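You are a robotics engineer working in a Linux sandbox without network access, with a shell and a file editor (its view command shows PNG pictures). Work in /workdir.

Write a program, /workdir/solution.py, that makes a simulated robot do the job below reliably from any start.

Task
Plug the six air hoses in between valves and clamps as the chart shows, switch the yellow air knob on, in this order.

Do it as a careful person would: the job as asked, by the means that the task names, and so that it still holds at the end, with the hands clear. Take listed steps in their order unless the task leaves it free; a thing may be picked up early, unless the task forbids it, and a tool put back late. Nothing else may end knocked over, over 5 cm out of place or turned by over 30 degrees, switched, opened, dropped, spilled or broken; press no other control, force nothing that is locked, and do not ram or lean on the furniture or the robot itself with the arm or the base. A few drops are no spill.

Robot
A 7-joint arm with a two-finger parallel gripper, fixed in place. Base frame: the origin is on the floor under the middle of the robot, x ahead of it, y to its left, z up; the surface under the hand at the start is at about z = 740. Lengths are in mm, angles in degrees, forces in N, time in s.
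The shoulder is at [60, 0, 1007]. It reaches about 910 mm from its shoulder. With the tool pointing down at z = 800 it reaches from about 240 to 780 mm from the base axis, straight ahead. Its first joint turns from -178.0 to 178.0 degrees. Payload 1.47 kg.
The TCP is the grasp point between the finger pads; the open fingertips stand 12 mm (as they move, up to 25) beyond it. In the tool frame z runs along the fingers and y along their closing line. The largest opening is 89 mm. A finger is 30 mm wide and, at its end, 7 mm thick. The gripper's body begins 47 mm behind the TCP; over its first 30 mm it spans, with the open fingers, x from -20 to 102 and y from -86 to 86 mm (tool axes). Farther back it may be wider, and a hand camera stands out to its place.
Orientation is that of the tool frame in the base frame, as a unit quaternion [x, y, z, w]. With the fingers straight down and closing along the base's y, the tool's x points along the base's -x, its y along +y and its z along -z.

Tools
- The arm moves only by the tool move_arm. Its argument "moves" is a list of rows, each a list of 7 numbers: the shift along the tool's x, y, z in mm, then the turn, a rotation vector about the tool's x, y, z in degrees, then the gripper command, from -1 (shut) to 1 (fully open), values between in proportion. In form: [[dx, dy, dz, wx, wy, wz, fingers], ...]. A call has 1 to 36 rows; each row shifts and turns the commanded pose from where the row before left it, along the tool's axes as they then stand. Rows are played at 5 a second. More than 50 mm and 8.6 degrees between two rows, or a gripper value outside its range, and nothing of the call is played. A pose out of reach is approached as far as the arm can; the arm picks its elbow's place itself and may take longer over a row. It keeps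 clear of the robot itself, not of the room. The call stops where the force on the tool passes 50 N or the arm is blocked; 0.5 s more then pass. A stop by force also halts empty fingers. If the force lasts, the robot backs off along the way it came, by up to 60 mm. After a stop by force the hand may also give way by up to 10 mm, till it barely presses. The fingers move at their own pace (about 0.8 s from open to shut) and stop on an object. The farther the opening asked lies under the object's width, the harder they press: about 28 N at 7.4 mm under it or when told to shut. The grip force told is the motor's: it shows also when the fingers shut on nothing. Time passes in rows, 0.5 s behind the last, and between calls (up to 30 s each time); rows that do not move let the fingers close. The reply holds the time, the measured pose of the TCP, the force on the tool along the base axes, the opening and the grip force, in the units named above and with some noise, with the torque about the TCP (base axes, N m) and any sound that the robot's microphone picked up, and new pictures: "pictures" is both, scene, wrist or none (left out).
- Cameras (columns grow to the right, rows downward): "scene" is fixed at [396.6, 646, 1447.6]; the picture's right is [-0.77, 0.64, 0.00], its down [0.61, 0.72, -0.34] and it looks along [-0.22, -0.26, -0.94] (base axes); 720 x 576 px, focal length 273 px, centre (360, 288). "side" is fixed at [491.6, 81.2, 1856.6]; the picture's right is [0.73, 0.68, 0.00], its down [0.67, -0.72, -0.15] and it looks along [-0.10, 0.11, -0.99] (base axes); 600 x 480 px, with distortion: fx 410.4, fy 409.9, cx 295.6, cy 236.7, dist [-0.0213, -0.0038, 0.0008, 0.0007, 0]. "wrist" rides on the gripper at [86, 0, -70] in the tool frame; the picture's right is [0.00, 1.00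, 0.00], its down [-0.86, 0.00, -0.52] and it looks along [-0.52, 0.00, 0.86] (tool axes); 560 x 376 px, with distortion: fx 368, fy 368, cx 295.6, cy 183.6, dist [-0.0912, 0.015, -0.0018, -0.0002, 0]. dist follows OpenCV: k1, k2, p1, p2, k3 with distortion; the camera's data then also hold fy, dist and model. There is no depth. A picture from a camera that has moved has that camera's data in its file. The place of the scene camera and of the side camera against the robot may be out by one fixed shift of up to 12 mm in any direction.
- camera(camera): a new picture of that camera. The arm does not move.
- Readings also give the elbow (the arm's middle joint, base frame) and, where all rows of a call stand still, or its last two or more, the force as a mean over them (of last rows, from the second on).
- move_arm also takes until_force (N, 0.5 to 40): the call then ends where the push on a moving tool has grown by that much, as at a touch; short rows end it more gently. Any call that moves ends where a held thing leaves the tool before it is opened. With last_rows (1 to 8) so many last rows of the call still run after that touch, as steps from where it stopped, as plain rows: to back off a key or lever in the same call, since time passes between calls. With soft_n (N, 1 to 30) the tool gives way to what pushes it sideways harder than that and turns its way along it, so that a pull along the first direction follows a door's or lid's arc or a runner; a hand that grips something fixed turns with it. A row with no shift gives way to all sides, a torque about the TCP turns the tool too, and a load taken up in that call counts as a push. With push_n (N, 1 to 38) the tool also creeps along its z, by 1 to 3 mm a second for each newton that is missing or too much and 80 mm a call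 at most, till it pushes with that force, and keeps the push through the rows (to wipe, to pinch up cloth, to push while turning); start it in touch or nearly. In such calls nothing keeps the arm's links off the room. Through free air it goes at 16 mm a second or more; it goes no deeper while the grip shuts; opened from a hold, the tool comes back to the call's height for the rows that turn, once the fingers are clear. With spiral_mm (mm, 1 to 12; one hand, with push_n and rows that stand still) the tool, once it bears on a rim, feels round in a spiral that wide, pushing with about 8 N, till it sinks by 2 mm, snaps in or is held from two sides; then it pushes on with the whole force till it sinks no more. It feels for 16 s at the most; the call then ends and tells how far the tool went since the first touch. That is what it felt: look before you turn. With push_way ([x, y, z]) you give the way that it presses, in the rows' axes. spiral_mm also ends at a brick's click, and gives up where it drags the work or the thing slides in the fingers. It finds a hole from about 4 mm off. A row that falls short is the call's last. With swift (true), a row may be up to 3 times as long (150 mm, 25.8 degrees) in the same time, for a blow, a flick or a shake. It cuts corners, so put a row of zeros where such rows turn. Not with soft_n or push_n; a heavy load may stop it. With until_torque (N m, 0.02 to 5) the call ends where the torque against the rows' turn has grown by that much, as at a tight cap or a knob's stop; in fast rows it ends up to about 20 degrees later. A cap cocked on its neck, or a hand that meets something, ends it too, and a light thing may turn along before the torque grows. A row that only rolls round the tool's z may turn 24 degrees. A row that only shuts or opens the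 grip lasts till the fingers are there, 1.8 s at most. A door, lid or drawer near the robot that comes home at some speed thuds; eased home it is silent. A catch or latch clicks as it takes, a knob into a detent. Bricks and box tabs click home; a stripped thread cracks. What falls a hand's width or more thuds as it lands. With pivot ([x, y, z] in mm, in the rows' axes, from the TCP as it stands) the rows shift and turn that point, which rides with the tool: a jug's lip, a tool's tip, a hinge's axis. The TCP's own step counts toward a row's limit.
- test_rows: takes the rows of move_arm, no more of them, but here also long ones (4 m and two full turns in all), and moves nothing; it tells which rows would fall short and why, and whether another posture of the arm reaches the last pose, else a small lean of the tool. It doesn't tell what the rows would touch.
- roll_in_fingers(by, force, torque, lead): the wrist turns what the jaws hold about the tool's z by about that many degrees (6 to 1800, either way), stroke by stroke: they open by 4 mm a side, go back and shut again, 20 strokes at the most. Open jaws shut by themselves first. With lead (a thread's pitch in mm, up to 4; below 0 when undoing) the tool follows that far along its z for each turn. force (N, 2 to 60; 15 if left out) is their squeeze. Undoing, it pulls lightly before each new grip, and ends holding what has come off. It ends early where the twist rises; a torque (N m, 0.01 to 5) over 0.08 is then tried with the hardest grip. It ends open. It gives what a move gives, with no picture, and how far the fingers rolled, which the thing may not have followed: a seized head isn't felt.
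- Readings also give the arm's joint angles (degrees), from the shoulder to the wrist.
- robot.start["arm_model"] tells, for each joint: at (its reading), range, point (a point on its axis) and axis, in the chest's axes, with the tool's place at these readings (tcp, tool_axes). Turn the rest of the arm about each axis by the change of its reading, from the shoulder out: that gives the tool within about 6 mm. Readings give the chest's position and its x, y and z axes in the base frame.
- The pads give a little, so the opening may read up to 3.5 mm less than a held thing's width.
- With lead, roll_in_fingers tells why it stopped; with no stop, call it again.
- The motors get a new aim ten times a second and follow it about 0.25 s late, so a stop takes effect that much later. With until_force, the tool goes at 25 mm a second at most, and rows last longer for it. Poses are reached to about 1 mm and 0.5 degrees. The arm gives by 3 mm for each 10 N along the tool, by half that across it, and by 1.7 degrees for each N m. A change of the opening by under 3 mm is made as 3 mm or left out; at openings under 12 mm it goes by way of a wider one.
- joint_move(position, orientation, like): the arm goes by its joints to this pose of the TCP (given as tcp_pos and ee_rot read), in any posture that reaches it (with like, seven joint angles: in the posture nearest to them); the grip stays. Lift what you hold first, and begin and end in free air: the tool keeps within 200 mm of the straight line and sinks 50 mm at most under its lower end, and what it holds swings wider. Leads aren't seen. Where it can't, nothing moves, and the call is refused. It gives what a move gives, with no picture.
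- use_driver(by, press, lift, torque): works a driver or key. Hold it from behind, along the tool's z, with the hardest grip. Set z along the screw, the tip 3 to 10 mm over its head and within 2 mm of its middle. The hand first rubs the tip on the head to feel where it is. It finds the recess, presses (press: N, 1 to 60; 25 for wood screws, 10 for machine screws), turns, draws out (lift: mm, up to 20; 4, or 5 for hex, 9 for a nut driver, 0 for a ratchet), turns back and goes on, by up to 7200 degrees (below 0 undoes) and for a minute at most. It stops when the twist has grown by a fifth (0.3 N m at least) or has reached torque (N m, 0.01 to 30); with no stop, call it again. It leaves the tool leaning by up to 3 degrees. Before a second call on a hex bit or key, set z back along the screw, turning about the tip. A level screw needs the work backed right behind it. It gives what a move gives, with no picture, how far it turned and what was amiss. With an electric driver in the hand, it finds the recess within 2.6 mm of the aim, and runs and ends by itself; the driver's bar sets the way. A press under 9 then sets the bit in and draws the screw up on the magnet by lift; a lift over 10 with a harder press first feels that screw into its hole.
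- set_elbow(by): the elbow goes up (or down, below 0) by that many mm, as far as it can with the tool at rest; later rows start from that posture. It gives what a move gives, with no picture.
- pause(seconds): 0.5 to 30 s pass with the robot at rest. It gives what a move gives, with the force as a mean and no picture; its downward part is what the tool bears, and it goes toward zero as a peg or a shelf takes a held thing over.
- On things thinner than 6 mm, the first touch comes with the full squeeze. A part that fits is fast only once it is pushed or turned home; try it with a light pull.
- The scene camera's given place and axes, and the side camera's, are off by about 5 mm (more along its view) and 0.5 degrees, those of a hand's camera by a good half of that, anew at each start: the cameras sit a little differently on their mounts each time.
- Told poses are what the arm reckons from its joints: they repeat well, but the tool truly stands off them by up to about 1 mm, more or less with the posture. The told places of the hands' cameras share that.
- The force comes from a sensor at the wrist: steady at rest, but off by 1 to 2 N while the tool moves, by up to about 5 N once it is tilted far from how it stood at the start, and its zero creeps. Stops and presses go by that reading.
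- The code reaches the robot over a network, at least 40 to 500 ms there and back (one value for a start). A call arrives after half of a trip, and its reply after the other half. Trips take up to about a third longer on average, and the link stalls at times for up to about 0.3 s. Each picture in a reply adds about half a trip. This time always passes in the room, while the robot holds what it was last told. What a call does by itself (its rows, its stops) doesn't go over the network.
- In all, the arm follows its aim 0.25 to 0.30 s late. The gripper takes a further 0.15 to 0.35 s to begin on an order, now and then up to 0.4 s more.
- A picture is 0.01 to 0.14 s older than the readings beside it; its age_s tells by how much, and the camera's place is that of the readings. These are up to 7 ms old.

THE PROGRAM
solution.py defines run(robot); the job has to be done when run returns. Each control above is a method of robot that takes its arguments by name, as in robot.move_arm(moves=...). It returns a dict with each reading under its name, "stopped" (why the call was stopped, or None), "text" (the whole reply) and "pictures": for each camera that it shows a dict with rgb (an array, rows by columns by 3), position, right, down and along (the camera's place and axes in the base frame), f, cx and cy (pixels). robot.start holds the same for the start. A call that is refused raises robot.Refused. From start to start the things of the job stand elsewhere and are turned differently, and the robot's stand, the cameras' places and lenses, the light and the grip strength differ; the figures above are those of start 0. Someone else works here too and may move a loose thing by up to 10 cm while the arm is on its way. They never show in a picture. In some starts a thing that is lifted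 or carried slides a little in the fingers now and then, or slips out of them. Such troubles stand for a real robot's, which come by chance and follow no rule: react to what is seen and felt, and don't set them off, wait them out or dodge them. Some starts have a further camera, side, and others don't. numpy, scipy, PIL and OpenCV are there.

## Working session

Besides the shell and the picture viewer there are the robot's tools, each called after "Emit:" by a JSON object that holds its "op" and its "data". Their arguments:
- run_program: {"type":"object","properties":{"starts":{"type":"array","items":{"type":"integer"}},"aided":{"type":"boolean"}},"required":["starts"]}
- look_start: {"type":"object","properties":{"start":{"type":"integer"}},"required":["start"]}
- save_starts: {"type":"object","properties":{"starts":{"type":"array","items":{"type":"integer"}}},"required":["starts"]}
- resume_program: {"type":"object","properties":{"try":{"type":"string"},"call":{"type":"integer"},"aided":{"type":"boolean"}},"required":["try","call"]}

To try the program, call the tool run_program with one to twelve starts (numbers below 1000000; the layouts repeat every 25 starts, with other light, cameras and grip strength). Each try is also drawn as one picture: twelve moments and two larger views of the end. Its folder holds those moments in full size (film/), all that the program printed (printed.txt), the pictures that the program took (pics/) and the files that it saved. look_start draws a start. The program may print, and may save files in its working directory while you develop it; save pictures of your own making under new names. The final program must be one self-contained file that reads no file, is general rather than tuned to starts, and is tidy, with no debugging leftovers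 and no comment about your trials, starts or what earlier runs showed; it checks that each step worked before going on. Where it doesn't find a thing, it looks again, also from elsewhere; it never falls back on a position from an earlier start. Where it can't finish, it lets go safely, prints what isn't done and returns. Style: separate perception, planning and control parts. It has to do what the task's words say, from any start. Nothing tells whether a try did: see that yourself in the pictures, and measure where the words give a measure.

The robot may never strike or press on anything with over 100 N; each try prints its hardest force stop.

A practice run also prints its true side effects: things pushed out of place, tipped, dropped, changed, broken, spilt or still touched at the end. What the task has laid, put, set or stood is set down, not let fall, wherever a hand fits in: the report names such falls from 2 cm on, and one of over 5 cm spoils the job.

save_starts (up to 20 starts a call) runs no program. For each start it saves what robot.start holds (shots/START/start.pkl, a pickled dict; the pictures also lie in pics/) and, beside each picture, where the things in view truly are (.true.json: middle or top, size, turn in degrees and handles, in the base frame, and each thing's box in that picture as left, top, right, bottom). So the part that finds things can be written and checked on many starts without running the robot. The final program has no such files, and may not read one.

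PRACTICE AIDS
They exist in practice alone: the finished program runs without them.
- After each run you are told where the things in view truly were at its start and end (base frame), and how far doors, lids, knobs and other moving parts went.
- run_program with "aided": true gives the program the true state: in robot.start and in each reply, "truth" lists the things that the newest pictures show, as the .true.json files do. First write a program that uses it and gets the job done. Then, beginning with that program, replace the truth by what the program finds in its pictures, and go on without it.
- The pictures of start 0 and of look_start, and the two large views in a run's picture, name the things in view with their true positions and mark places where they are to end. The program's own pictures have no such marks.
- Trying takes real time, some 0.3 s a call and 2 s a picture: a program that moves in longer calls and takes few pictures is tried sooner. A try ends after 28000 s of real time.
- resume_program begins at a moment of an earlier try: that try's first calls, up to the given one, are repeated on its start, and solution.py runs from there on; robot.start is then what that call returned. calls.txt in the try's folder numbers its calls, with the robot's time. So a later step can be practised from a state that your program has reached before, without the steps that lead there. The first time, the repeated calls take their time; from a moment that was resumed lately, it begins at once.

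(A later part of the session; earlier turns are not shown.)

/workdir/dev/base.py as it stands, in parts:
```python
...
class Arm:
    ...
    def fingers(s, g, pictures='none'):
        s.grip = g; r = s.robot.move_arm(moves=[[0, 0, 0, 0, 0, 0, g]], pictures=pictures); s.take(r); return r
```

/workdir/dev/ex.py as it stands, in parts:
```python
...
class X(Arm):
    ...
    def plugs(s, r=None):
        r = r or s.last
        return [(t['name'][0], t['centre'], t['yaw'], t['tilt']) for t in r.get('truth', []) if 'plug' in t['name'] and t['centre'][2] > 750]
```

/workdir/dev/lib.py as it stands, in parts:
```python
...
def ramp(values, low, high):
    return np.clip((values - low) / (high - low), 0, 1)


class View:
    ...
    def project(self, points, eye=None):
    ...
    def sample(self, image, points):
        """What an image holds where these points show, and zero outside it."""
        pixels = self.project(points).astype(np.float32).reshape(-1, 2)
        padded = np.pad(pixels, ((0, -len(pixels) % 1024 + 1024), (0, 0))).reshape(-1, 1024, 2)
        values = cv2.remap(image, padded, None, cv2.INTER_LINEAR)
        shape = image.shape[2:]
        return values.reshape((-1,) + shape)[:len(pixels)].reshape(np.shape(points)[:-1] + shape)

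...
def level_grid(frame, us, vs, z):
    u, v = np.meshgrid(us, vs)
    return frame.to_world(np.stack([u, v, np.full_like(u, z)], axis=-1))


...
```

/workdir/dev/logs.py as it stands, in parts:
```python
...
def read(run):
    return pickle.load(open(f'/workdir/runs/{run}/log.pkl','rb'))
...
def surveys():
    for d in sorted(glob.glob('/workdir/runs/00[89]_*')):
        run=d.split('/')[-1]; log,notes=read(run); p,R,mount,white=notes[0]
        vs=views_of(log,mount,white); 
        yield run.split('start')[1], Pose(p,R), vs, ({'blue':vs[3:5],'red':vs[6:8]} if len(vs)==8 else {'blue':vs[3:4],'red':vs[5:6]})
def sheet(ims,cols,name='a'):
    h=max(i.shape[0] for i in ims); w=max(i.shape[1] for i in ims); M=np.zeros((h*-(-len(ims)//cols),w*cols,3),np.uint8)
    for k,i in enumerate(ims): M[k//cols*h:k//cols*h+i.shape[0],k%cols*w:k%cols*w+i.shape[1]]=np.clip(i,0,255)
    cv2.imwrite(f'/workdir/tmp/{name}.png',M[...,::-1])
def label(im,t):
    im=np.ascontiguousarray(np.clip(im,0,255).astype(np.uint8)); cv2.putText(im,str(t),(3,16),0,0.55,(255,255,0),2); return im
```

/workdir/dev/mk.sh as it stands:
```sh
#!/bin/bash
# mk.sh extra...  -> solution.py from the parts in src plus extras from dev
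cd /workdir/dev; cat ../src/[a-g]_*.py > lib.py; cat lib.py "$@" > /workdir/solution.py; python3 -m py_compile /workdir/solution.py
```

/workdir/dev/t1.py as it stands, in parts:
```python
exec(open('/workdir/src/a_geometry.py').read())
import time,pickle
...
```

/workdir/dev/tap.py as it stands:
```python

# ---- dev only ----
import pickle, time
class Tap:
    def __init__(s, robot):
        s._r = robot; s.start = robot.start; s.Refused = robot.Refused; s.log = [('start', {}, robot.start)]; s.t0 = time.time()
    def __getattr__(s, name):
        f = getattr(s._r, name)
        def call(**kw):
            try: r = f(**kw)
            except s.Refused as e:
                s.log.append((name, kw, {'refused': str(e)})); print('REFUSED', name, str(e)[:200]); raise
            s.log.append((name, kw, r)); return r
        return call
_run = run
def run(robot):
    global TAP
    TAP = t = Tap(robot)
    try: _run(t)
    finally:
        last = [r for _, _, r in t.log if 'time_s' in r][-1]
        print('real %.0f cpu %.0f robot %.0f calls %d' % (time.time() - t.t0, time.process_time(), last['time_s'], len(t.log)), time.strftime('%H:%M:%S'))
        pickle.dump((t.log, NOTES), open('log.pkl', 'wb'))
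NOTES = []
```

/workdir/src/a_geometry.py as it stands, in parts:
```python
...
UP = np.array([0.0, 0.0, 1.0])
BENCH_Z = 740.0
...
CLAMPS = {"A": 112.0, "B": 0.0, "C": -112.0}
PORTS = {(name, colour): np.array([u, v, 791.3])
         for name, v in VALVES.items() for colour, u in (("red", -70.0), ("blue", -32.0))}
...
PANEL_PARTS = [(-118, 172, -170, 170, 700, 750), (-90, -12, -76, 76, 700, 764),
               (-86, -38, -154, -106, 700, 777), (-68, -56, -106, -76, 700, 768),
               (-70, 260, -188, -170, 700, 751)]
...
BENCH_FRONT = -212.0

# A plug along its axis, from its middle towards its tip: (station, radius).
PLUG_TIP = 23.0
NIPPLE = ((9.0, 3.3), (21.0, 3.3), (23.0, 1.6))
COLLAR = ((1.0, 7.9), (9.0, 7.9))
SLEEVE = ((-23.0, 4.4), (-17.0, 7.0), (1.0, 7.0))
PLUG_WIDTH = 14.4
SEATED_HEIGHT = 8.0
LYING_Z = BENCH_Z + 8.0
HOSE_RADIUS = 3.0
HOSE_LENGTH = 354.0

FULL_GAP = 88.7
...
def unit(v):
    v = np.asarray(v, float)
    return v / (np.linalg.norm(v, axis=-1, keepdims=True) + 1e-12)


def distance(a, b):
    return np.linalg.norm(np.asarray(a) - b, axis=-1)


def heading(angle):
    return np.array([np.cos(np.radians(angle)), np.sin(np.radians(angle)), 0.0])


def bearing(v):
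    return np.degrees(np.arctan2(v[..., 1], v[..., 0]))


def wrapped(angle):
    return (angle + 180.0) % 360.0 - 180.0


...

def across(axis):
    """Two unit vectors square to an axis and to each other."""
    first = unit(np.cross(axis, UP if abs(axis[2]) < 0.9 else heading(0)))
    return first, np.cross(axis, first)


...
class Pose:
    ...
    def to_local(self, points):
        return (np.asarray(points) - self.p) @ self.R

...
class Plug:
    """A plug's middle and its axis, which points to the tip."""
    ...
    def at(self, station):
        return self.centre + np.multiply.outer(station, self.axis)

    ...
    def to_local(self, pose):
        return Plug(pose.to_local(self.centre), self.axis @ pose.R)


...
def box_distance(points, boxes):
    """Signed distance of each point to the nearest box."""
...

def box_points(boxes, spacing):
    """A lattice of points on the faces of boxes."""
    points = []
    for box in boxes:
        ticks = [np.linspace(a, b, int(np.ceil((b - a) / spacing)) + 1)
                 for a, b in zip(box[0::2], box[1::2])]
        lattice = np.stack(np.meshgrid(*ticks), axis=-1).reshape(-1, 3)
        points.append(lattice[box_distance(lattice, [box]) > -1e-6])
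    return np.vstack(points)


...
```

View /workdir/tmp/a.png

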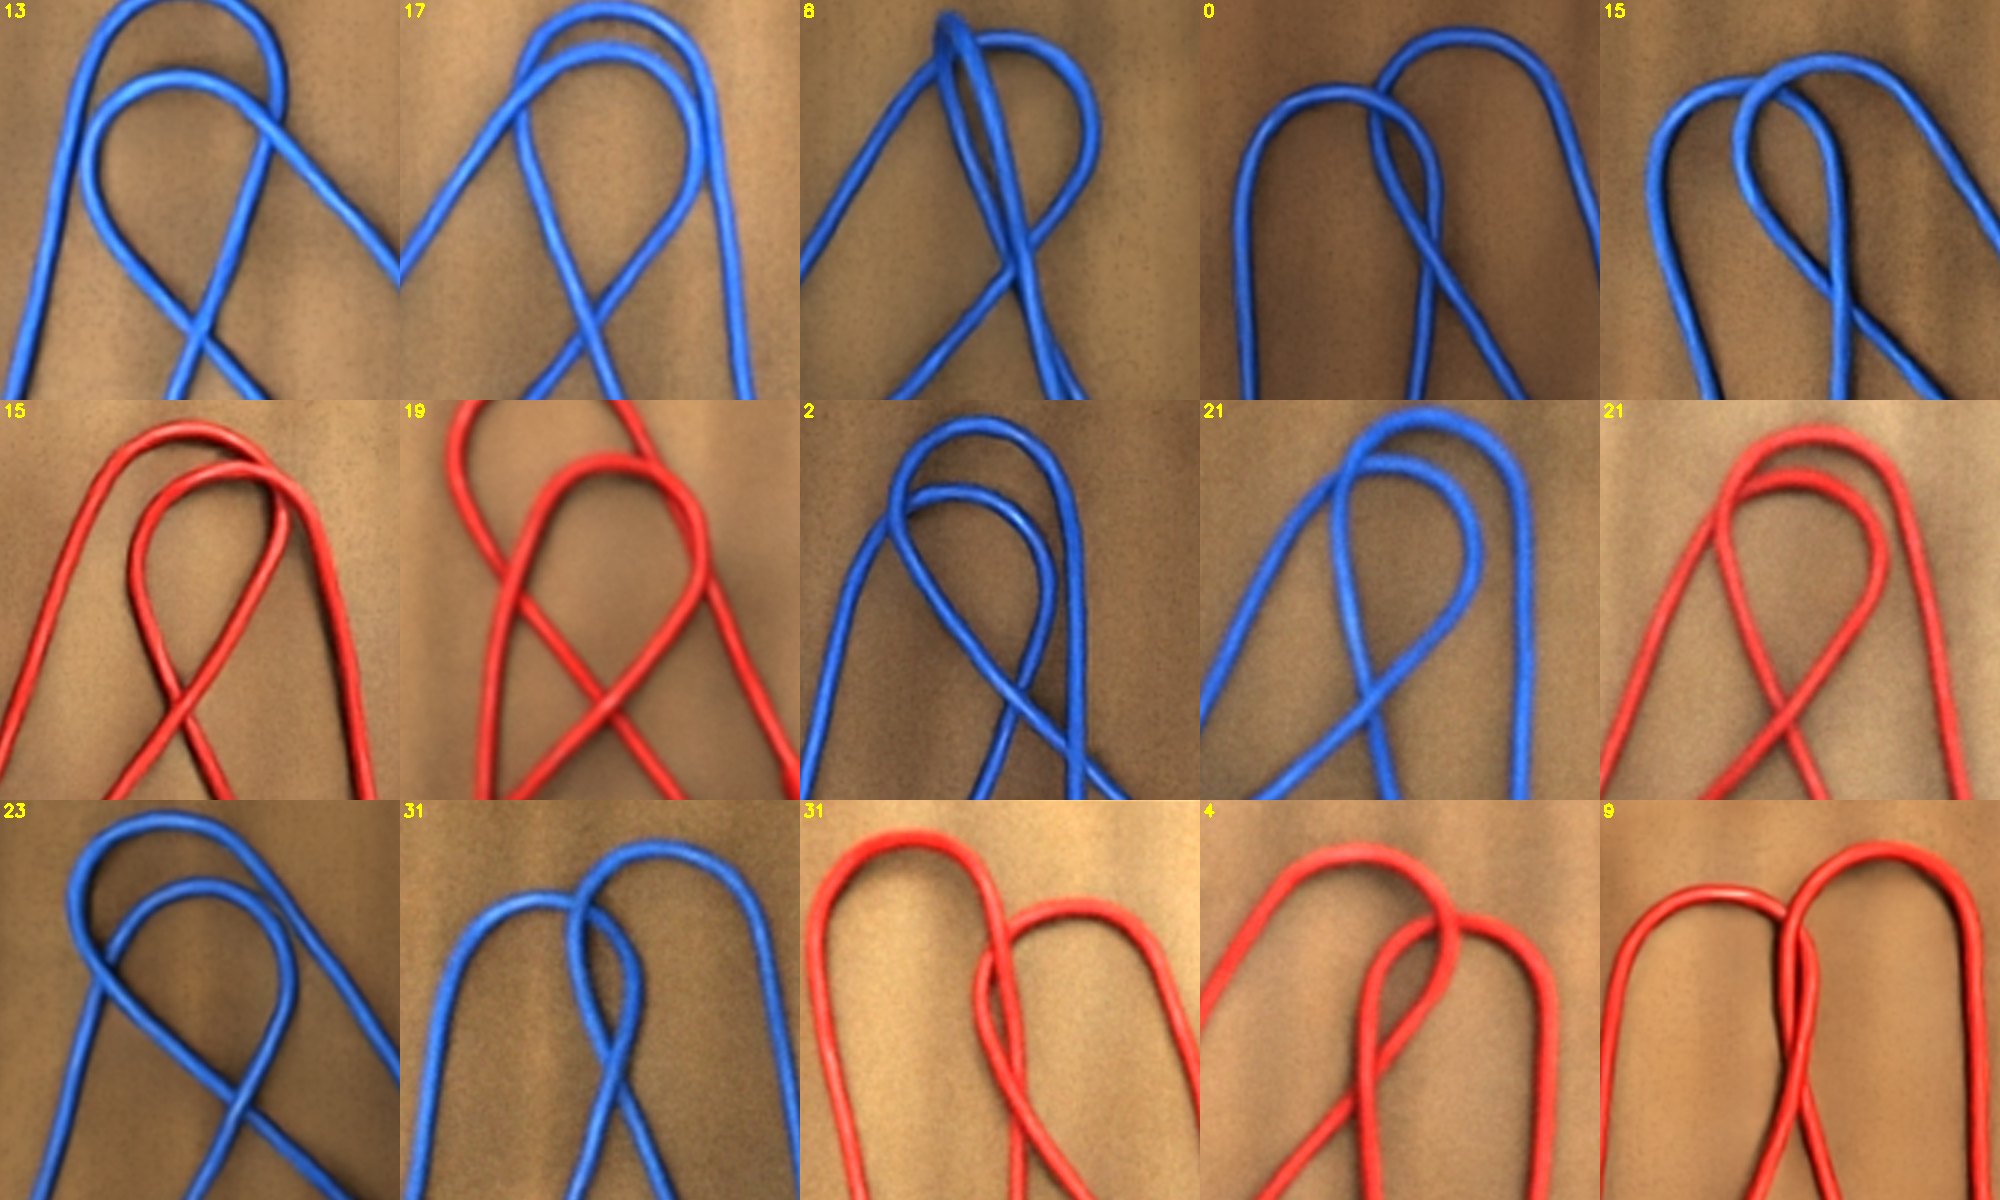

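```bash
cd /workdir/src; cat > c_things.py <<'E'

# Marks by which a plug is known: (station, offset across, what shows there, weight).
PLUG_MARKS = ([(5, side, "brass", 1.0) for side in (-4.5, 0, 4.5)]
              + [(13, 0, "brass", 1.5), (19, 0, "brass", 1.0), (-9, 0, "brass", -2.0),
                 (29, 0, "brass", -1.0), (17, -8, "brass", -1.0), (17, 8, "brass", -1.0)]
              + [(s, side, "hose", 0.7) for s in (-4, -10, -16) for side in (-4.5, 0, 4.5)]
              + [(-27, 0, "hose", 0.7), (-36, 0, "hose", 0.7), (6, 0, "hose", -1.0),
                 (-32, -8, "hose", -0.5), (-32, 8, "hose", -0.5)])


def plug_likeness(view, colour, centres, axes):
    """How much the picture looks like a plug at each of these centres and axes, up to 1."""
    sideways = unit(np.cross(axes, centres - view.eye.p))
    score = 0
    for station, offset, what, weight in PLUG_MARKS:
        image = view.maps[colour if what == "hose" else what]
        score = score + weight * view.sample(image, centres + station * axes + offset * sideways)
    return score / sum(max(mark[3], 0) for mark in PLUG_MARKS)


def plug_image(eye, rays, plug, softness):
    """The shares of brass and of hose colour that a plug gives along rays from the eye."""
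    lean = rays @ plug.axis
    slant = np.sqrt(np.maximum(1 - lean ** 2, 1e-4))
    towards = plug.centre - eye
    miss = np.abs(np.cross(rays, plug.axis) @ towards) / slant
    station = (lean * (rays @ towards) - towards @ plug.axis) / slant ** 2
    brass, hose = np.zeros(len(rays)), np.zeros(len(rays))
    for first, last, radius, is_brass in PLUG_PARTS[::-1 if lean.mean() > 0 else 1]:
        bulge = np.sqrt(np.maximum(radius ** 2 - miss ** 2, 0)) * np.abs(lean)
        beyond = (np.abs(station - (first + last) / 2) - (last - first) / 2) * slant - bulge
        cover = ramp(np.maximum(miss - radius, beyond), softness, -softness)
        hidden = cover * (ramp(miss, radius + softness, radius - softness) > 0)
        brass = np.maximum(brass, cover) if is_brass else brass * (1 - hidden)
        hose = hose * (1 - hidden) if is_brass else np.maximum(hose, cover)
    return brass, hose


def plug_patch(view, colour, plug, panel):
    """Rays round a plug in a picture, what they show, and whether that says anything of it."""
    ends = view.project(plug.at(np.array([-30.0, 22.0])))
    scale = view.focal[0] / distance(plug.centre, view.eye.p)
    mask = np.zeros(view.rgb.shape[:2], np.uint8)
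    cv2.line(mask, *map(tuple, np.round(ends).astype(int).tolist()), 1, max(int(24 * scale), 3))
    rows, columns = np.nonzero(mask * view.unhidden)
    stride = max(int(scale / 1.2), 1)
    picked = (rows % stride == 0) & (columns % stride == 0)
    rows, columns = rows[picked], columns[picked]
    if len(rows) < 20:
        return None
    rays = view.rays(np.column_stack([columns, rows]))
    reach = distance(plug.centre, view.eye.p)
    free = box_range(panel, PANEL_PARTS, view.eye.p, rays) > reach - 8
    return rays, [(view.maps[what][rows, columns],
                   free & ~np.isfinite(box_range(panel, PAINTED[what], view.eye.p, rays)))
                  for what in ("brass", colour)], max(1.2 / scale, 0.8)


def fit_plug(views, colour, plug, panel, firmness=(0.02, 0.02, 0.02, 0.01, 0.01), frame=np.eye(3)):
    """Refine a plug by its outline in pictures; returns it and how well it fits, up to 1.

    The plug is held to its first place along the frame's axes, and to its first axis sideways and
    upwards, with the given firmness.
    """
    swing = np.array(across(plug.axis, frame[:, 2]))

    def moved(x):
        return Plug(plug.centre + frame @ x[:3], unit(plug.axis + np.radians(x[3:]) @ swing))

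    def pairs(x, blur):
        return [(shown[usable], seen[usable]) for view, (rays, layers, softness) in patches
                for shown, (seen, usable) in zip(
                    plug_image(view.eye.p, rays, moved(x), softness * blur), layers)]

    def misfit(x, blur):
        return np.concatenate([shown - seen for shown, seen in pairs(x, blur)] + [x * firmness])

    x = np.zeros(5)
    for blur in (2.5, 1.0):
        patches = [(view, patch) for view in views
                   if (patch := plug_patch(view, colour, moved(x), panel))]
        if not patches:
            return plug, 0.0
        x = least_squares(misfit, x, args=(blur,), diff_step=None, x_scale=1.0, max_nfev=12,
                          ftol=1e-4).x
    shown, seen = (np.concatenate(side) for side in zip(*pairs(x, 1.0)))
    return moved(x), float(np.minimum(shown, seen).sum() / (shown.sum() + 20))


def distinct(centres, axes, scores, least, most):
    """The best of many guesses at plugs, none of them a repeat of another."""
    found = []
    for k in np.argsort(-scores):
        if scores[k] < least or len(found) == most:
            break
        guess = Plug(centres[k], axes[k])
        if all(distance(guess.at(-5), other.at(-5)) > 11 for other in found):
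            found.append(guess)
    return found


def brass_pixels(view, stride):
    rows, columns = np.nonzero(view.maps["brass"][::stride, ::stride] > 0.6)
    return np.column_stack([columns, rows]) * stride


def find_lying_plugs(view, colour, panel):
    """The plugs of a colour that lie on the bench."""
    pixels = brass_pixels(view, max(int(700 / (view.eye.p[2] - BENCH_Z)), 1))
    if not len(pixels):
        return []
    rays = view.rays(pixels)
    collars = view.eye.p + rays * ((panel.p[2] + LYING_Z - view.eye.p[2]) / rays[:, 2:])
    local = panel.to_local(collars)
    collars = collars[(rays[:, 2] < 0) & (local[:, 0] > BENCH_FRONT - 20)
                      & (box_distance(local, PAINTED["brass"]) > 15)][:3000]
    ways = np.array([heading(angle) for angle in range(0, 360, 8)])
    axes = np.tile(ways, (len(collars), 1))
    centres = np.repeat(collars, len(ways), axis=0) - 5 * axes
    guesses = distinct(centres, axes, plug_likeness(view, colour, centres, axes), 0.55, 10)
    fits = [fit_plug([view], colour, guess, panel, (0.02, 0.02, 10, 0.01, 1)) for guess in guesses]
    return [plug for plug, fit in fits if fit > 0.6]


@dataclass
class Hose:
    """A hose on the bench: its plugs and its middle line from the first to the second."""
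    plugs: tuple
    line: np.ndarray

    def reversed(self):
        return Hose(self.plugs[::-1], self.line[::-1])

    @property
    def side(self):
        """1 where the other leg belongs on the left, looking along the first plug; else -1."""
        turns = wrapped(np.diff(bearing(np.diff(self.line, axis=0))))
        return -1 if turns.sum() > 0 else 1


def hose_ridges(view, colour):
    """An image that is brightest along the middle of hoses, and middling behind the fingers."""
    shine = view.rgb[..., 0 if colour == "red" else 2]
    solid = view.maps[colour] > 0.9
    level = np.percentile(shine[solid], 70) if solid.any() else 255.0
    ridges = cv2.GaussianBlur(view.maps[colour] * np.minimum(shine / level, 1), (0, 0), 1.0)
    return np.where(view.unhidden > 0, ridges, 0.45).astype(np.float32)


def trace_leg(view, ridges, plug, height):
    """Likely courses of a hose from a plug to the top of its bend: (scores, lines, bearings)."""
    count = 30
    step = HOSE_LENGTH / 2 / count
    lines = np.append(plug.at(-PLUG_TIP)[:2], height)[None, None]
    bearings, bends, scores = np.array([bearing(-plug.axis)]), np.zeros(1), np.zeros(1)
    choices = np.arange(-21.0, 22.0, 3.0)
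    for k in range(count):
        parent = np.repeat(np.arange(len(lines)), len(choices))
        bend = np.tile(choices, len(lines))
        onward = bearings[parent] + bend
        way = np.column_stack([np.cos(np.radians(onward)), np.sin(np.radians(onward)), 0 * bend])
        place = lines[parent, -1] + step * way
        stiffness = 0.006 if k < 0.65 * count else 0.0003
        total = (scores[parent] + view.sample(ridges, place) - stiffness * bend ** 2
                 + view.sample(ridges, place - step / 2 * way)
                 - 0.003 * (bend - bends[parent]) ** 2)
        order = np.argsort(-total)[:2000]
        cells = np.round(place[order, :2] / 1.5) @ [1e6, 1e3] + np.round(onward[order] / 5)
        best = order[np.sort(np.unique(cells, return_index=True)[1])[:400]]
        lines = np.concatenate([lines[parent[best]], place[best, None]], axis=1)
        bearings, bends, scores = onward[best], bend[best], total[best]
    return scores, lines, bearings


def trace_hoses(view, colour, plugs, panel):
    """Pair plugs by following their hoses to where they meet."""
    ridges = hose_ridges(view, colour)
    legs = [trace_leg(view, ridges, plug, panel.p[2] + BENCH_Z + 4) for plug in plugs]
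    joined = {}
    for i, j in itertools.combinations(range(len(plugs)), 2):
        (worth, lines, ways), (other_worth, other_lines, other_ways) = legs[i], legs[j]
        apart = distance(lines[:, None, -1], other_lines[:, -1])
        kink = wrapped(ways[:, None] - other_ways + 180)
        total = (worth[:, None] + other_worth - 0.5 * np.maximum(apart - 4, 0)
                 - 0.1 * np.maximum(np.abs(kink) - 15, 0))
        a, b = np.unravel_index(total.argmax(), total.shape)
        line = np.vstack([lines[a, :-1], (lines[a, -1] + other_lines[b, -1]) / 2,
                          other_lines[b, -2::-1]])
        joined[i, j] = (total[a, b] - 60, Hose((plugs[i], plugs[j]), line))
    sets = [pairs for count in range(4) for pairs in itertools.combinations(joined, count)
            if len(set(sum(pairs, ()))) == 2 * count]
    best = max(sets, key=lambda pairs: sum(joined[pair][0] for pair in pairs))
    return [joined[pair][1] for pair in best]


def crossings(hose, other):
    """Where two hoses cross, as fractional places in the lines of each."""
    a, b = hose.line[:-1, None, :2], other.line[None, :-1, :2]
    da, db = np.diff(hose.line, axis=0)[:, None, :2], np.diff(other.line, axis=0)[None, :, :2]

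    def cross(first, second):
        return first[..., 0] * second[..., 1] - first[..., 1] * second[..., 0]

    s, t = cross(b - a, db) / (cross(da, db) + 1e-9), cross(b - a, da) / (cross(da, db) + 1e-9)
    return [(i + s[i, j], j + t[i, j])
            for i, j in zip(*np.nonzero((s >= 0) & (s < 1) & (t >= 0) & (t < 1)))]


def along_line(line, places):
    return np.stack([np.interp(places, np.arange(len(line)), part) for part in line.T], axis=-1)


def shading_break(view, colour, hose, place):
    """How sharply the shading changes along a hose near a place; the upper hose's does not."""
    points = along_line(hose.line, place + np.linspace(-2.2, 2.2, 41)) + 3 * UP
    sideways = np.cross(unit(np.gradient(points, axis=0)), UP)
    band = points[:, None] + sideways[:, None] * np.linspace(-1.5, 1.5, 5)[:, None]
    shine = np.log(view.sample(view.rgb, band)[..., 0 if colour == "red" else 2] + 5)
    return float(np.abs(shine[4:] - shine[:-4]).mean())

E
python3 - <<'E'
s=open('a_geometry.py').read()
s=s.replace('''# A plug along its axis, from its middle towards its tip: (station, radius).
PLUG_TIP = 23.0
NIPPLE = ((9.0, 3.3), (21.0, 3.3), (23.0, 1.6))
COLLAR = ((1.0, 7.9), (9.0, 7.9))
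SLEEVE = ((-23.0, 4.4), (-17.0, 7.0), (1.0, 7.0))
''','''# Parts of the panel that share a colour with the plugs.
PAINTED = {colour: [(u - 15, u + 15, v - 15, v + 15, z - 1, z + 1)
                    for (_, tint), (u, v, z) in PORTS.items() if tint == colour]
           for colour in ("red", "blue")}
PAINTED["red"] += [(132, 182, v - 11, v + 11, 762, 823) for v in CLAMPS.values()]
PAINTED["brass"] = [(-90, -34, -158, -102, 748, 810), (-71, -53, -106, -74, 752, 772)]

# A plug from hose to tip: (station from, station to, radius, whether it is brass).
PLUG_PARTS = [(-40.0, -23.0, 3.0, False), (-23.0, -18.5, 5.3, False), (-18.5, 1.0, 7.0, False),
              (1.0, 9.0, 7.5, True), (9.0, 21.0, 3.3, True), (21.0, 23.0, 2.2, True)]
PLUG_TIP = 23.0
''')
s=s.replace('''def across(axis):
    """Two unit vectors square to an axis and to each other."""
    first = unit(np.cross(axis, UP if abs(axis[2]) < 0.9 else heading(0)))
''','''def across(axis, upward=UP):
    """Two unit vectors square to an axis and to each other, the first also square to upward."""
    first = unit(np.cross(axis, upward if abs(axis @ upward) < 0.99 else np.roll(upward, 1)))
''')
s=s.replace('''def box_points(''','''def box_range(frame, boxes, eye, rays):
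    """How far each ray goes from the eye till it meets one of a frame's boxes."""
    boxes, ways = np.asarray(boxes, float), (rays @ frame.R)[:, None] + 1e-9
    low, high = ((boxes[:, k::2] - frame.to_local(eye)) / ways for k in (0, 1))
    enter, leave = np.minimum(low, high).max(axis=-1), np.maximum(low, high).min(axis=-1)
    return np.where((enter < leave) & (leave > 0), enter, np.inf).min(axis=-1)


def box_points(''')
open('a_geometry.py','w').write(s)
E
cd ../dev; ./mk.sh survey.py tap.py; cat > t3.py <<'E'
from logs import *
import time
ims=[]
for s,panel,vs,hv in surveys():
    for c,sg in (('blue',1),('red',-1)):
        w=hv[c][0]; t=time.time(); plugs=find_lying_plugs(w,c,panel); t1=time.time(); hoses=trace_hoses(w,c,plugs,panel); t2=time.time()
        g=level_grid(panel,np.arange(-250,250,1.25)*sg,sg*np.arange(510,180,-1.25),746.)
        im=label(w.sample(w.rgb,g),s)
        px=lambda P:np.round(np.stack([(panel.to_local(P)[...,0]*sg+250)/1.25,(510-sg*panel.to_local(P)[...,1])/1.25],-1)).astype(np.int32)
        for p in plugs: cv2.polylines(im,[px(p.at(np.array([-23.,23])))],False,(255,255,255),1)
        for h,col in zip(hoses,[(0,255,0),(255,255,0),(0,255,255)]): cv2.polylines(im,[px(h.line)],False,col,1)
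        out=[]
        for a,b in itertools.combinations(range(len(hoses)),2):
            for i,j in crossings(hoses[a],hoses[b]):
                d=np.log(shading_break(w,c,hoses[a],i)/shading_break(w,c,hoses[b],j)); top=b if d>0 else a
                cv2.circle(im,tuple(px(along_line(hoses[a].line,i)).tolist()),7,[(0,255,0),(255,255,0),(0,255,255)][top],2); out.append((int(i),int(j),round(float(d),2)))
        print(s,c,len(plugs),len(hoses),'%.1f %.1f'%(t1-t,t2-t1),out)
        ims.append(im)
sheet(ims,5)
E
python3 t3.py
```

```text
1 blue 6 3 0.3 0.2 []
1 red 6 3 0.3 0.2 []
13 blue 6 3 0.3 0.2 [(21, 38, -1.66), (44, 51, 0.51)]
13 red 7 3 0.3 0.3 [(27, 40, 0.25), (34, 41, 0.16)]
17 blue 6 3 0.3 0.2 [(10, 14, -0.92), (25, 36, 1.15), (27, 35, 0.1), (30, 32, -1.37)]
17 red 7 3 0.4 0.3 [(9, 9, 0.27), (11, 10, 0.13), (15, 15, 0.06), (17, 17, 0.03), (19, 19, -0.93), (52, 6, -1.44)]
8 blue 7 3 0.3 0.3 [(26, 30, 1.22), (27, 29, 0.83), (30, 26, 1.54), (31, 26, 1.56), (34, 36, 0.2), (37, 39, 0.19), (39, 18, 0.63), (40, 42, 1.01)]
8 red 7 3 0.4 0.3 []
0 blue 6 3 0.4 0.2 [(35, 26, -0.71), (38, 23, -0.01), (41, 20, -0.98)]
0 red 7 3 0.4 0.3 []
15 blue 6 3 0.3 0.2 [(43, 44, 0.6)]
15 red 8 3 0.5 0.4 [(13, 16, -1.54), (29, 31, 0.82)]
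19 blue 6 3 0.4 0.2 []
19 red 8 3 0.6 0.4 [(8, 44, 1.42), (17, 19, 1.98)]
2 blue 7 3 0.4 0.3 [(8, 52, -1.27), (19, 26, 1.03), (23, 29, -1.11), (28, 31, -0.95), (28, 32, -1.02), (29, 32, -0.8), (30, 32, -0.79)]
2 red 7 3 0.5 0.3 []
20 blue 5 2 0.3 0.2 []
20 red 8 3 0.5 0.4 [(6, 53, 0.07), (17, 42, 0.07), (19, 40, 0.06), (21, 38, -0.07), (25, 34, -0.49), (28, 30, -0.13), (30, 29, -0.09)]
21 blue 7 3 0.4 0.3 [(26, 26, 0.56), (28, 28, 0.56)]
21 red 7 3 0.5 0.3 [(33, 25, -0.16), (47, 44, 1.4)]
22 blue 6 3 0.3 0.2 []
22 red 6 2 0.3 0.2 []
23 blue 5 2 0.3 0.2 []
23 red 6 3 0.4 0.2 []
24 blue 6 3 0.3 0.2 []
24 red 8 3 0.5 0.3 []
31 blue 5 2 0.3 0.2 [(17, 20, 0.32), (19, 22, -0.63), (24, 27, -1.25)]
31 red 6 2 0.4 0.3 [(4, 56, -0.2), (10, 50, -0.42), (12, 48, -0.27), (17, 42, 0.01), (23, 36, -0.13), (27, 32, -0.79), (28, 31, -0.94), (28, 32, -0.82)]
4 blue 6 3 0.3 0.2 []
4 red 5 2 0.3 0.2 []
9 blue 6 3 0.3 0.3 []
9 red 7 3 0.4 0.3 [(15, 41, 1.2), (25, 31, -0.52), (58, 1, 0.0)]
```

View /workdir/tmp/a.png

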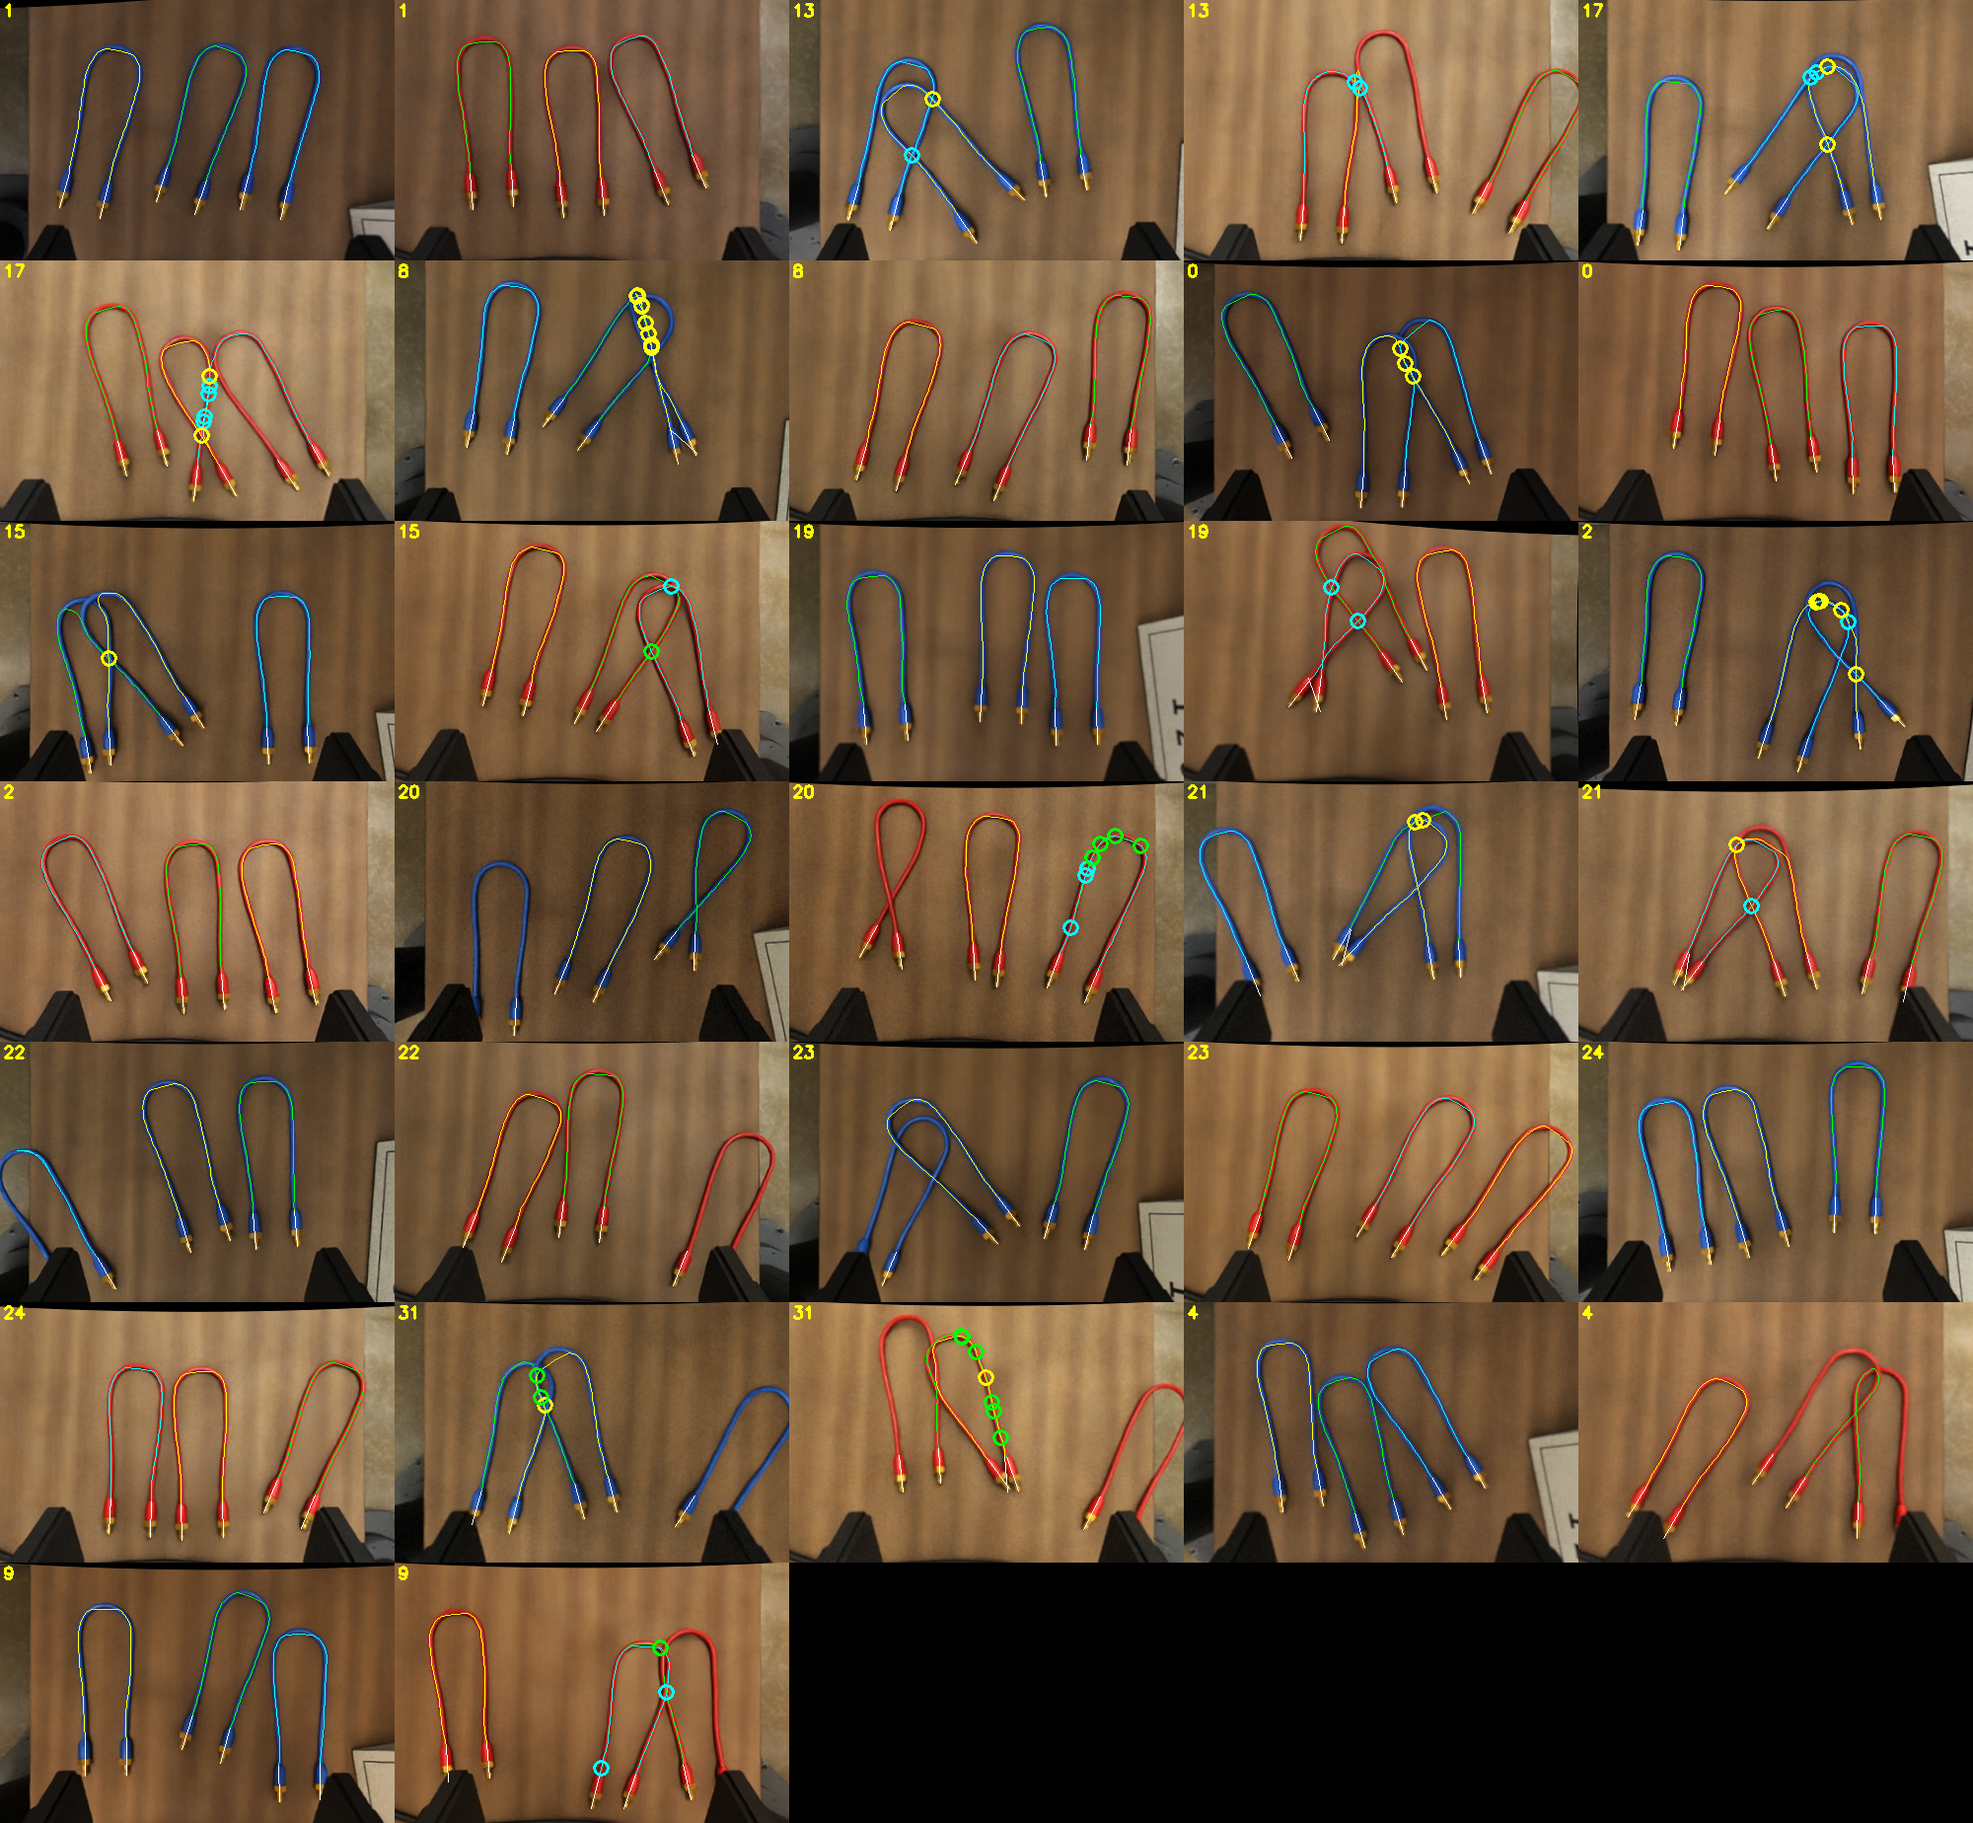

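```bash
cd /workdir/dev; python3 - <<'E'
from logs import *
from scipy.ndimage import gaussian_filter1d as gf
K=[];L=[]
for s,panel,vs,hv in surveys():
    for c in ('blue','red'):
        if (s,c) not in [('1','blue'),('1','red'),('19','blue'),('24','blue'),('23','red'),('2','red'),('0','red'),('8','red')]: continue
        w=hv[c][0]; plugs=find_lying_plugs(w,c,panel); P=[]
        for p in plugs:
            if all(distance(p.centre,o.centre)>8 for o in P): P.append(p)
        for h in trace_hoses(w,c,P,panel):
            line=h.line.copy(); line[:,2]=panel.p[2]+743
            for it in range(8):
                t=unit(np.gradient(line,axis=0)); n=np.cross(t,UP); o=np.linspace(-7,7,29)
                v=w.sample(w.maps[c],line[:,None]+n[:,None]*o[:,None]); d=(v*o).sum(1)/(v.sum(1)+1e-3); d[[0,-1]]=0
                line=line+n*gf(d,0.7)[:,None]
                a=np.r_[0,np.cumsum(distance(line[1:],line[:-1]))]; line=along_line(line,np.interp(np.linspace(0,a[-1],61),a,np.arange(61)))
            k=wrapped(np.diff(bearing(np.diff(line,axis=0)))); k*=np.sign(k.sum()); K+= [k[:30],k[::-1][:30]]; L.append(a[-1])
print(np.round(L)); print(np.mean(K,0).round(1)); print(np.std(K,0).round(1))
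E
```

```text
[377. 378. 378. 377. 377. 377. 378. 378. 378. 377. 377. 378. 379. 378.
 378. 377. 379. 376. 379. 379. 378. 378. 378. 378.]
[ 2.  -0.6 -1.1 -0.9 -0.4 -0.9 -0.6 -0.6  0.1 -0.3 -0.5  0.2  0.2  0.8
  1.4  0.2  0.8  1.1  0.7  1.2  2.5  5.7  8.9 10.9 11.6 10.4 12.1 11.4
  9.9 11.9]
[9.6 2.1 1.7 1.5 1.6 1.9 1.9 2.2 2.1 2.1 1.9 1.9 1.9 1.6 2.1 2.1 2.2 2.
 2.2 2.5 1.9 1.6 2.4 2.1 2.  2.6 2.  2.6 2.4 1.9]
```

```bash
cd /workdir/src; python3 - <<'E'
s=open('a_geometry.py').read()
s=s.replace("HOSE_LENGTH = 354.0\n","""HOSE_LENGTH = 378.0
# How far a resting hose turns in each of 30 steps from a plug to the top of its bend.
HOSE_BENDS = np.interp(np.arange(30), [12, 19, 23, 29], [0.0, 1.2, 11.0, 11.5])
""")
open('a_geometry.py','w').write(s)
s=open('c_things.py').read()
a=s.index('def distinct('); b=s.index('def brass_pixels')
s=s[:a]+'''def distinct(centres, axes, scores, least, most):
    """The best of many guesses at plugs, none of which overlaps a better one."""
    stations, found = np.linspace(-14, 14, 8), []
    spines = centres[:, None] + stations[:, None] * axes[:, None]
    left = np.nonzero(scores > least)[0]
    while len(left) and len(found) < most:
        best = left[scores[left].argmax()]
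        found.append(Plug(centres[best], axes[best]))
        left = left[distance(spines[left, :, None], spines[best]).min(axis=(1, 2)) > 7]
    return found


'''+s[b:]
a=s.index("    ways = np.array([heading(angle) for angle in range(0, 360, 8)])"); b=s.index("@dataclass\nclass Hose")
s=s[:a]+'''    ways = np.array([heading(angle) for angle in range(0, 360, 5)])
    axes = np.tile(ways, (len(collars), 1))
    centres = np.repeat(collars, len(ways), axis=0) - 5 * axes
    return distinct(centres, axes, plug_likeness(view, colour, centres, axes), 0.6, 8)


'''+s[b:]
s=s.replace("max(int(700 / (view.eye.p[2] - BENCH_Z)), 1))","max(int(500 / (view.eye.p[2] - BENCH_Z)), 1))")
a=s.index('def trace_leg('); b=s.index('def crossings(')
s=s[:a]+'''def trace_leg(view, ridges, plug, height, sense):
    """Likely courses of a hose from a plug to the top of its bend: (scores, lines, bearings)."""
    step = HOSE_LENGTH / 2 / len(HOSE_BENDS)
    lines = np.append(plug.at(-PLUG_TIP)[:2], height)[None, None]
    bearings, scores = np.array([bearing(-plug.axis)]), np.zeros(1)
    choices = np.array([-20, -12, -7, -3.5, -1.5, 0, 1.5, 3.5, 7, 12, 20])
    for k, usual in enumerate(sense * HOSE_BENDS):
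        parent = np.repeat(np.arange(len(lines)), len(choices))
        extra = np.tile(choices, len(lines))
        onward = bearings[parent] + usual + extra
        way = np.column_stack([np.cos(np.radians(onward)), np.sin(np.radians(onward)), 0 * extra])
        place = lines[parent, -1] + step * way
        total = (scores[parent] + view.sample(ridges, place)
                 + view.sample(ridges, place - step / 2 * way)
                 - (0.015 if k > 1 else 0.002) * np.abs(extra) * np.minimum(np.abs(extra), 10))
        order = np.argsort(-total)[:1500]
        cells = np.round(place[order, :2] / 1.5) @ [1e6, 1e3] + np.round(onward[order] / 4)
        best = order[np.sort(np.unique(cells, return_index=True)[1])[:250]]
        lines = np.concatenate([lines[parent[best]], place[best, None]], axis=1)
        bearings, scores = onward[best], total[best]
    return scores, lines, bearings


def join_legs(leg, other):
    """The best whole line from two sets of legs that bend towards each other, and its score."""
    (worth, lines, ways), (other_worth, other_lines, other_ways) = leg, other
    apart = distance(lines[:, None, -1], other_lines[:, -1])
    kink = np.abs(wrapped(ways[:, None] - other_ways + 180))
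    total = (worth[:, None] + other_worth - 0.6 * np.maximum(apart - 5, 0)
             - 0.1 * np.maximum(kink - 15, 0))
    a, b = np.unravel_index(total.argmax(), total.shape)
    top = (lines[a, -1] + other_lines[b, -1]) / 2
    return total[a, b], np.vstack([lines[a, :-1], top, other_lines[b, -2::-1]])


def trace_hoses(view, colour, plugs, panel):
    """Pair plugs by following their hoses to where they meet."""
    ridges, height = hose_ridges(view, colour), panel.p[2] + BENCH_Z + 4
    legs = [{sense: trace_leg(view, ridges, plug, height, sense) for sense in (1, -1)}
            for plug in plugs]
    joined = {(i, j): max((join_legs(legs[i][sense], legs[j][-sense]) for sense in (1, -1)),
                          key=lambda join: join[0])
              for i, j in itertools.combinations(range(len(plugs)), 2)}
    sets = [pairs for count in range(4) for pairs in itertools.combinations(joined, count)
            if len(set(sum(pairs, ()))) == 2 * count]
    best = max(sets, key=lambda pairs: sum(joined[pair][0] - 55 for pair in pairs))
    return [Hose((plugs[i], plugs[j]), joined[i, j][1]) for i, j in best]


'''+s[b:]
open('c_things.py','w').write(s)
E
cd ../dev; ./mk.sh survey.py tap.py; python3 t3.py | grep -v ' 6 3 .*\[\]'
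```

```text
13 blue 6 3 0.1 0.4 [(20, 20, -1.39), (45, 8, 0.88)]
17 blue 6 3 0.1 0.4 [(9, 13, -1.29), (23, 38, 1.49)]
8 blue 6 3 0.1 0.3 [(24, 26, -0.11), (25, 32, 0.33), (42, 44, 1.23), (43, 14, 0.09)]
0 blue 6 3 0.2 0.3 [(31, 34, -1.33), (41, 43, 1.4)]
15 blue 6 3 0.2 0.3 [(30, 32, -1.58), (44, 45, 1.45)]
15 red 6 3 0.1 0.3 [(12, 15, -1.6), (26, 33, 1.69)]
19 red 6 3 0.1 0.3 [(12, 35, 1.18), (17, 30, 0.79), (43, 17, 1.93), (52, 45, 1.16)]
2 blue 6 3 0.1 0.3 [(35, 34, -1.64), (48, 16, -1.21)]
20 blue 5 2 0.1 0.2 []
21 blue 6 3 0.1 0.3 [(15, 11, -0.58), (35, 24, 0.87)]
21 red 6 3 0.1 0.3 [(12, 14, 1.28), (24, 36, -1.02)]
22 blue 5 2 0.1 0.2 []
22 red 5 2 0.1 0.2 []
23 blue 5 2 0.1 0.2 []
31 blue 5 2 0.1 0.2 [(15, 18, 1.19), (25, 29, -0.98)]
31 red 5 2 0.1 0.2 [(32, 21, 1.28), (42, 12, -1.43)]
4 red 5 2 0.1 0.3 []
9 red 5 2 0.1 0.2 []
```

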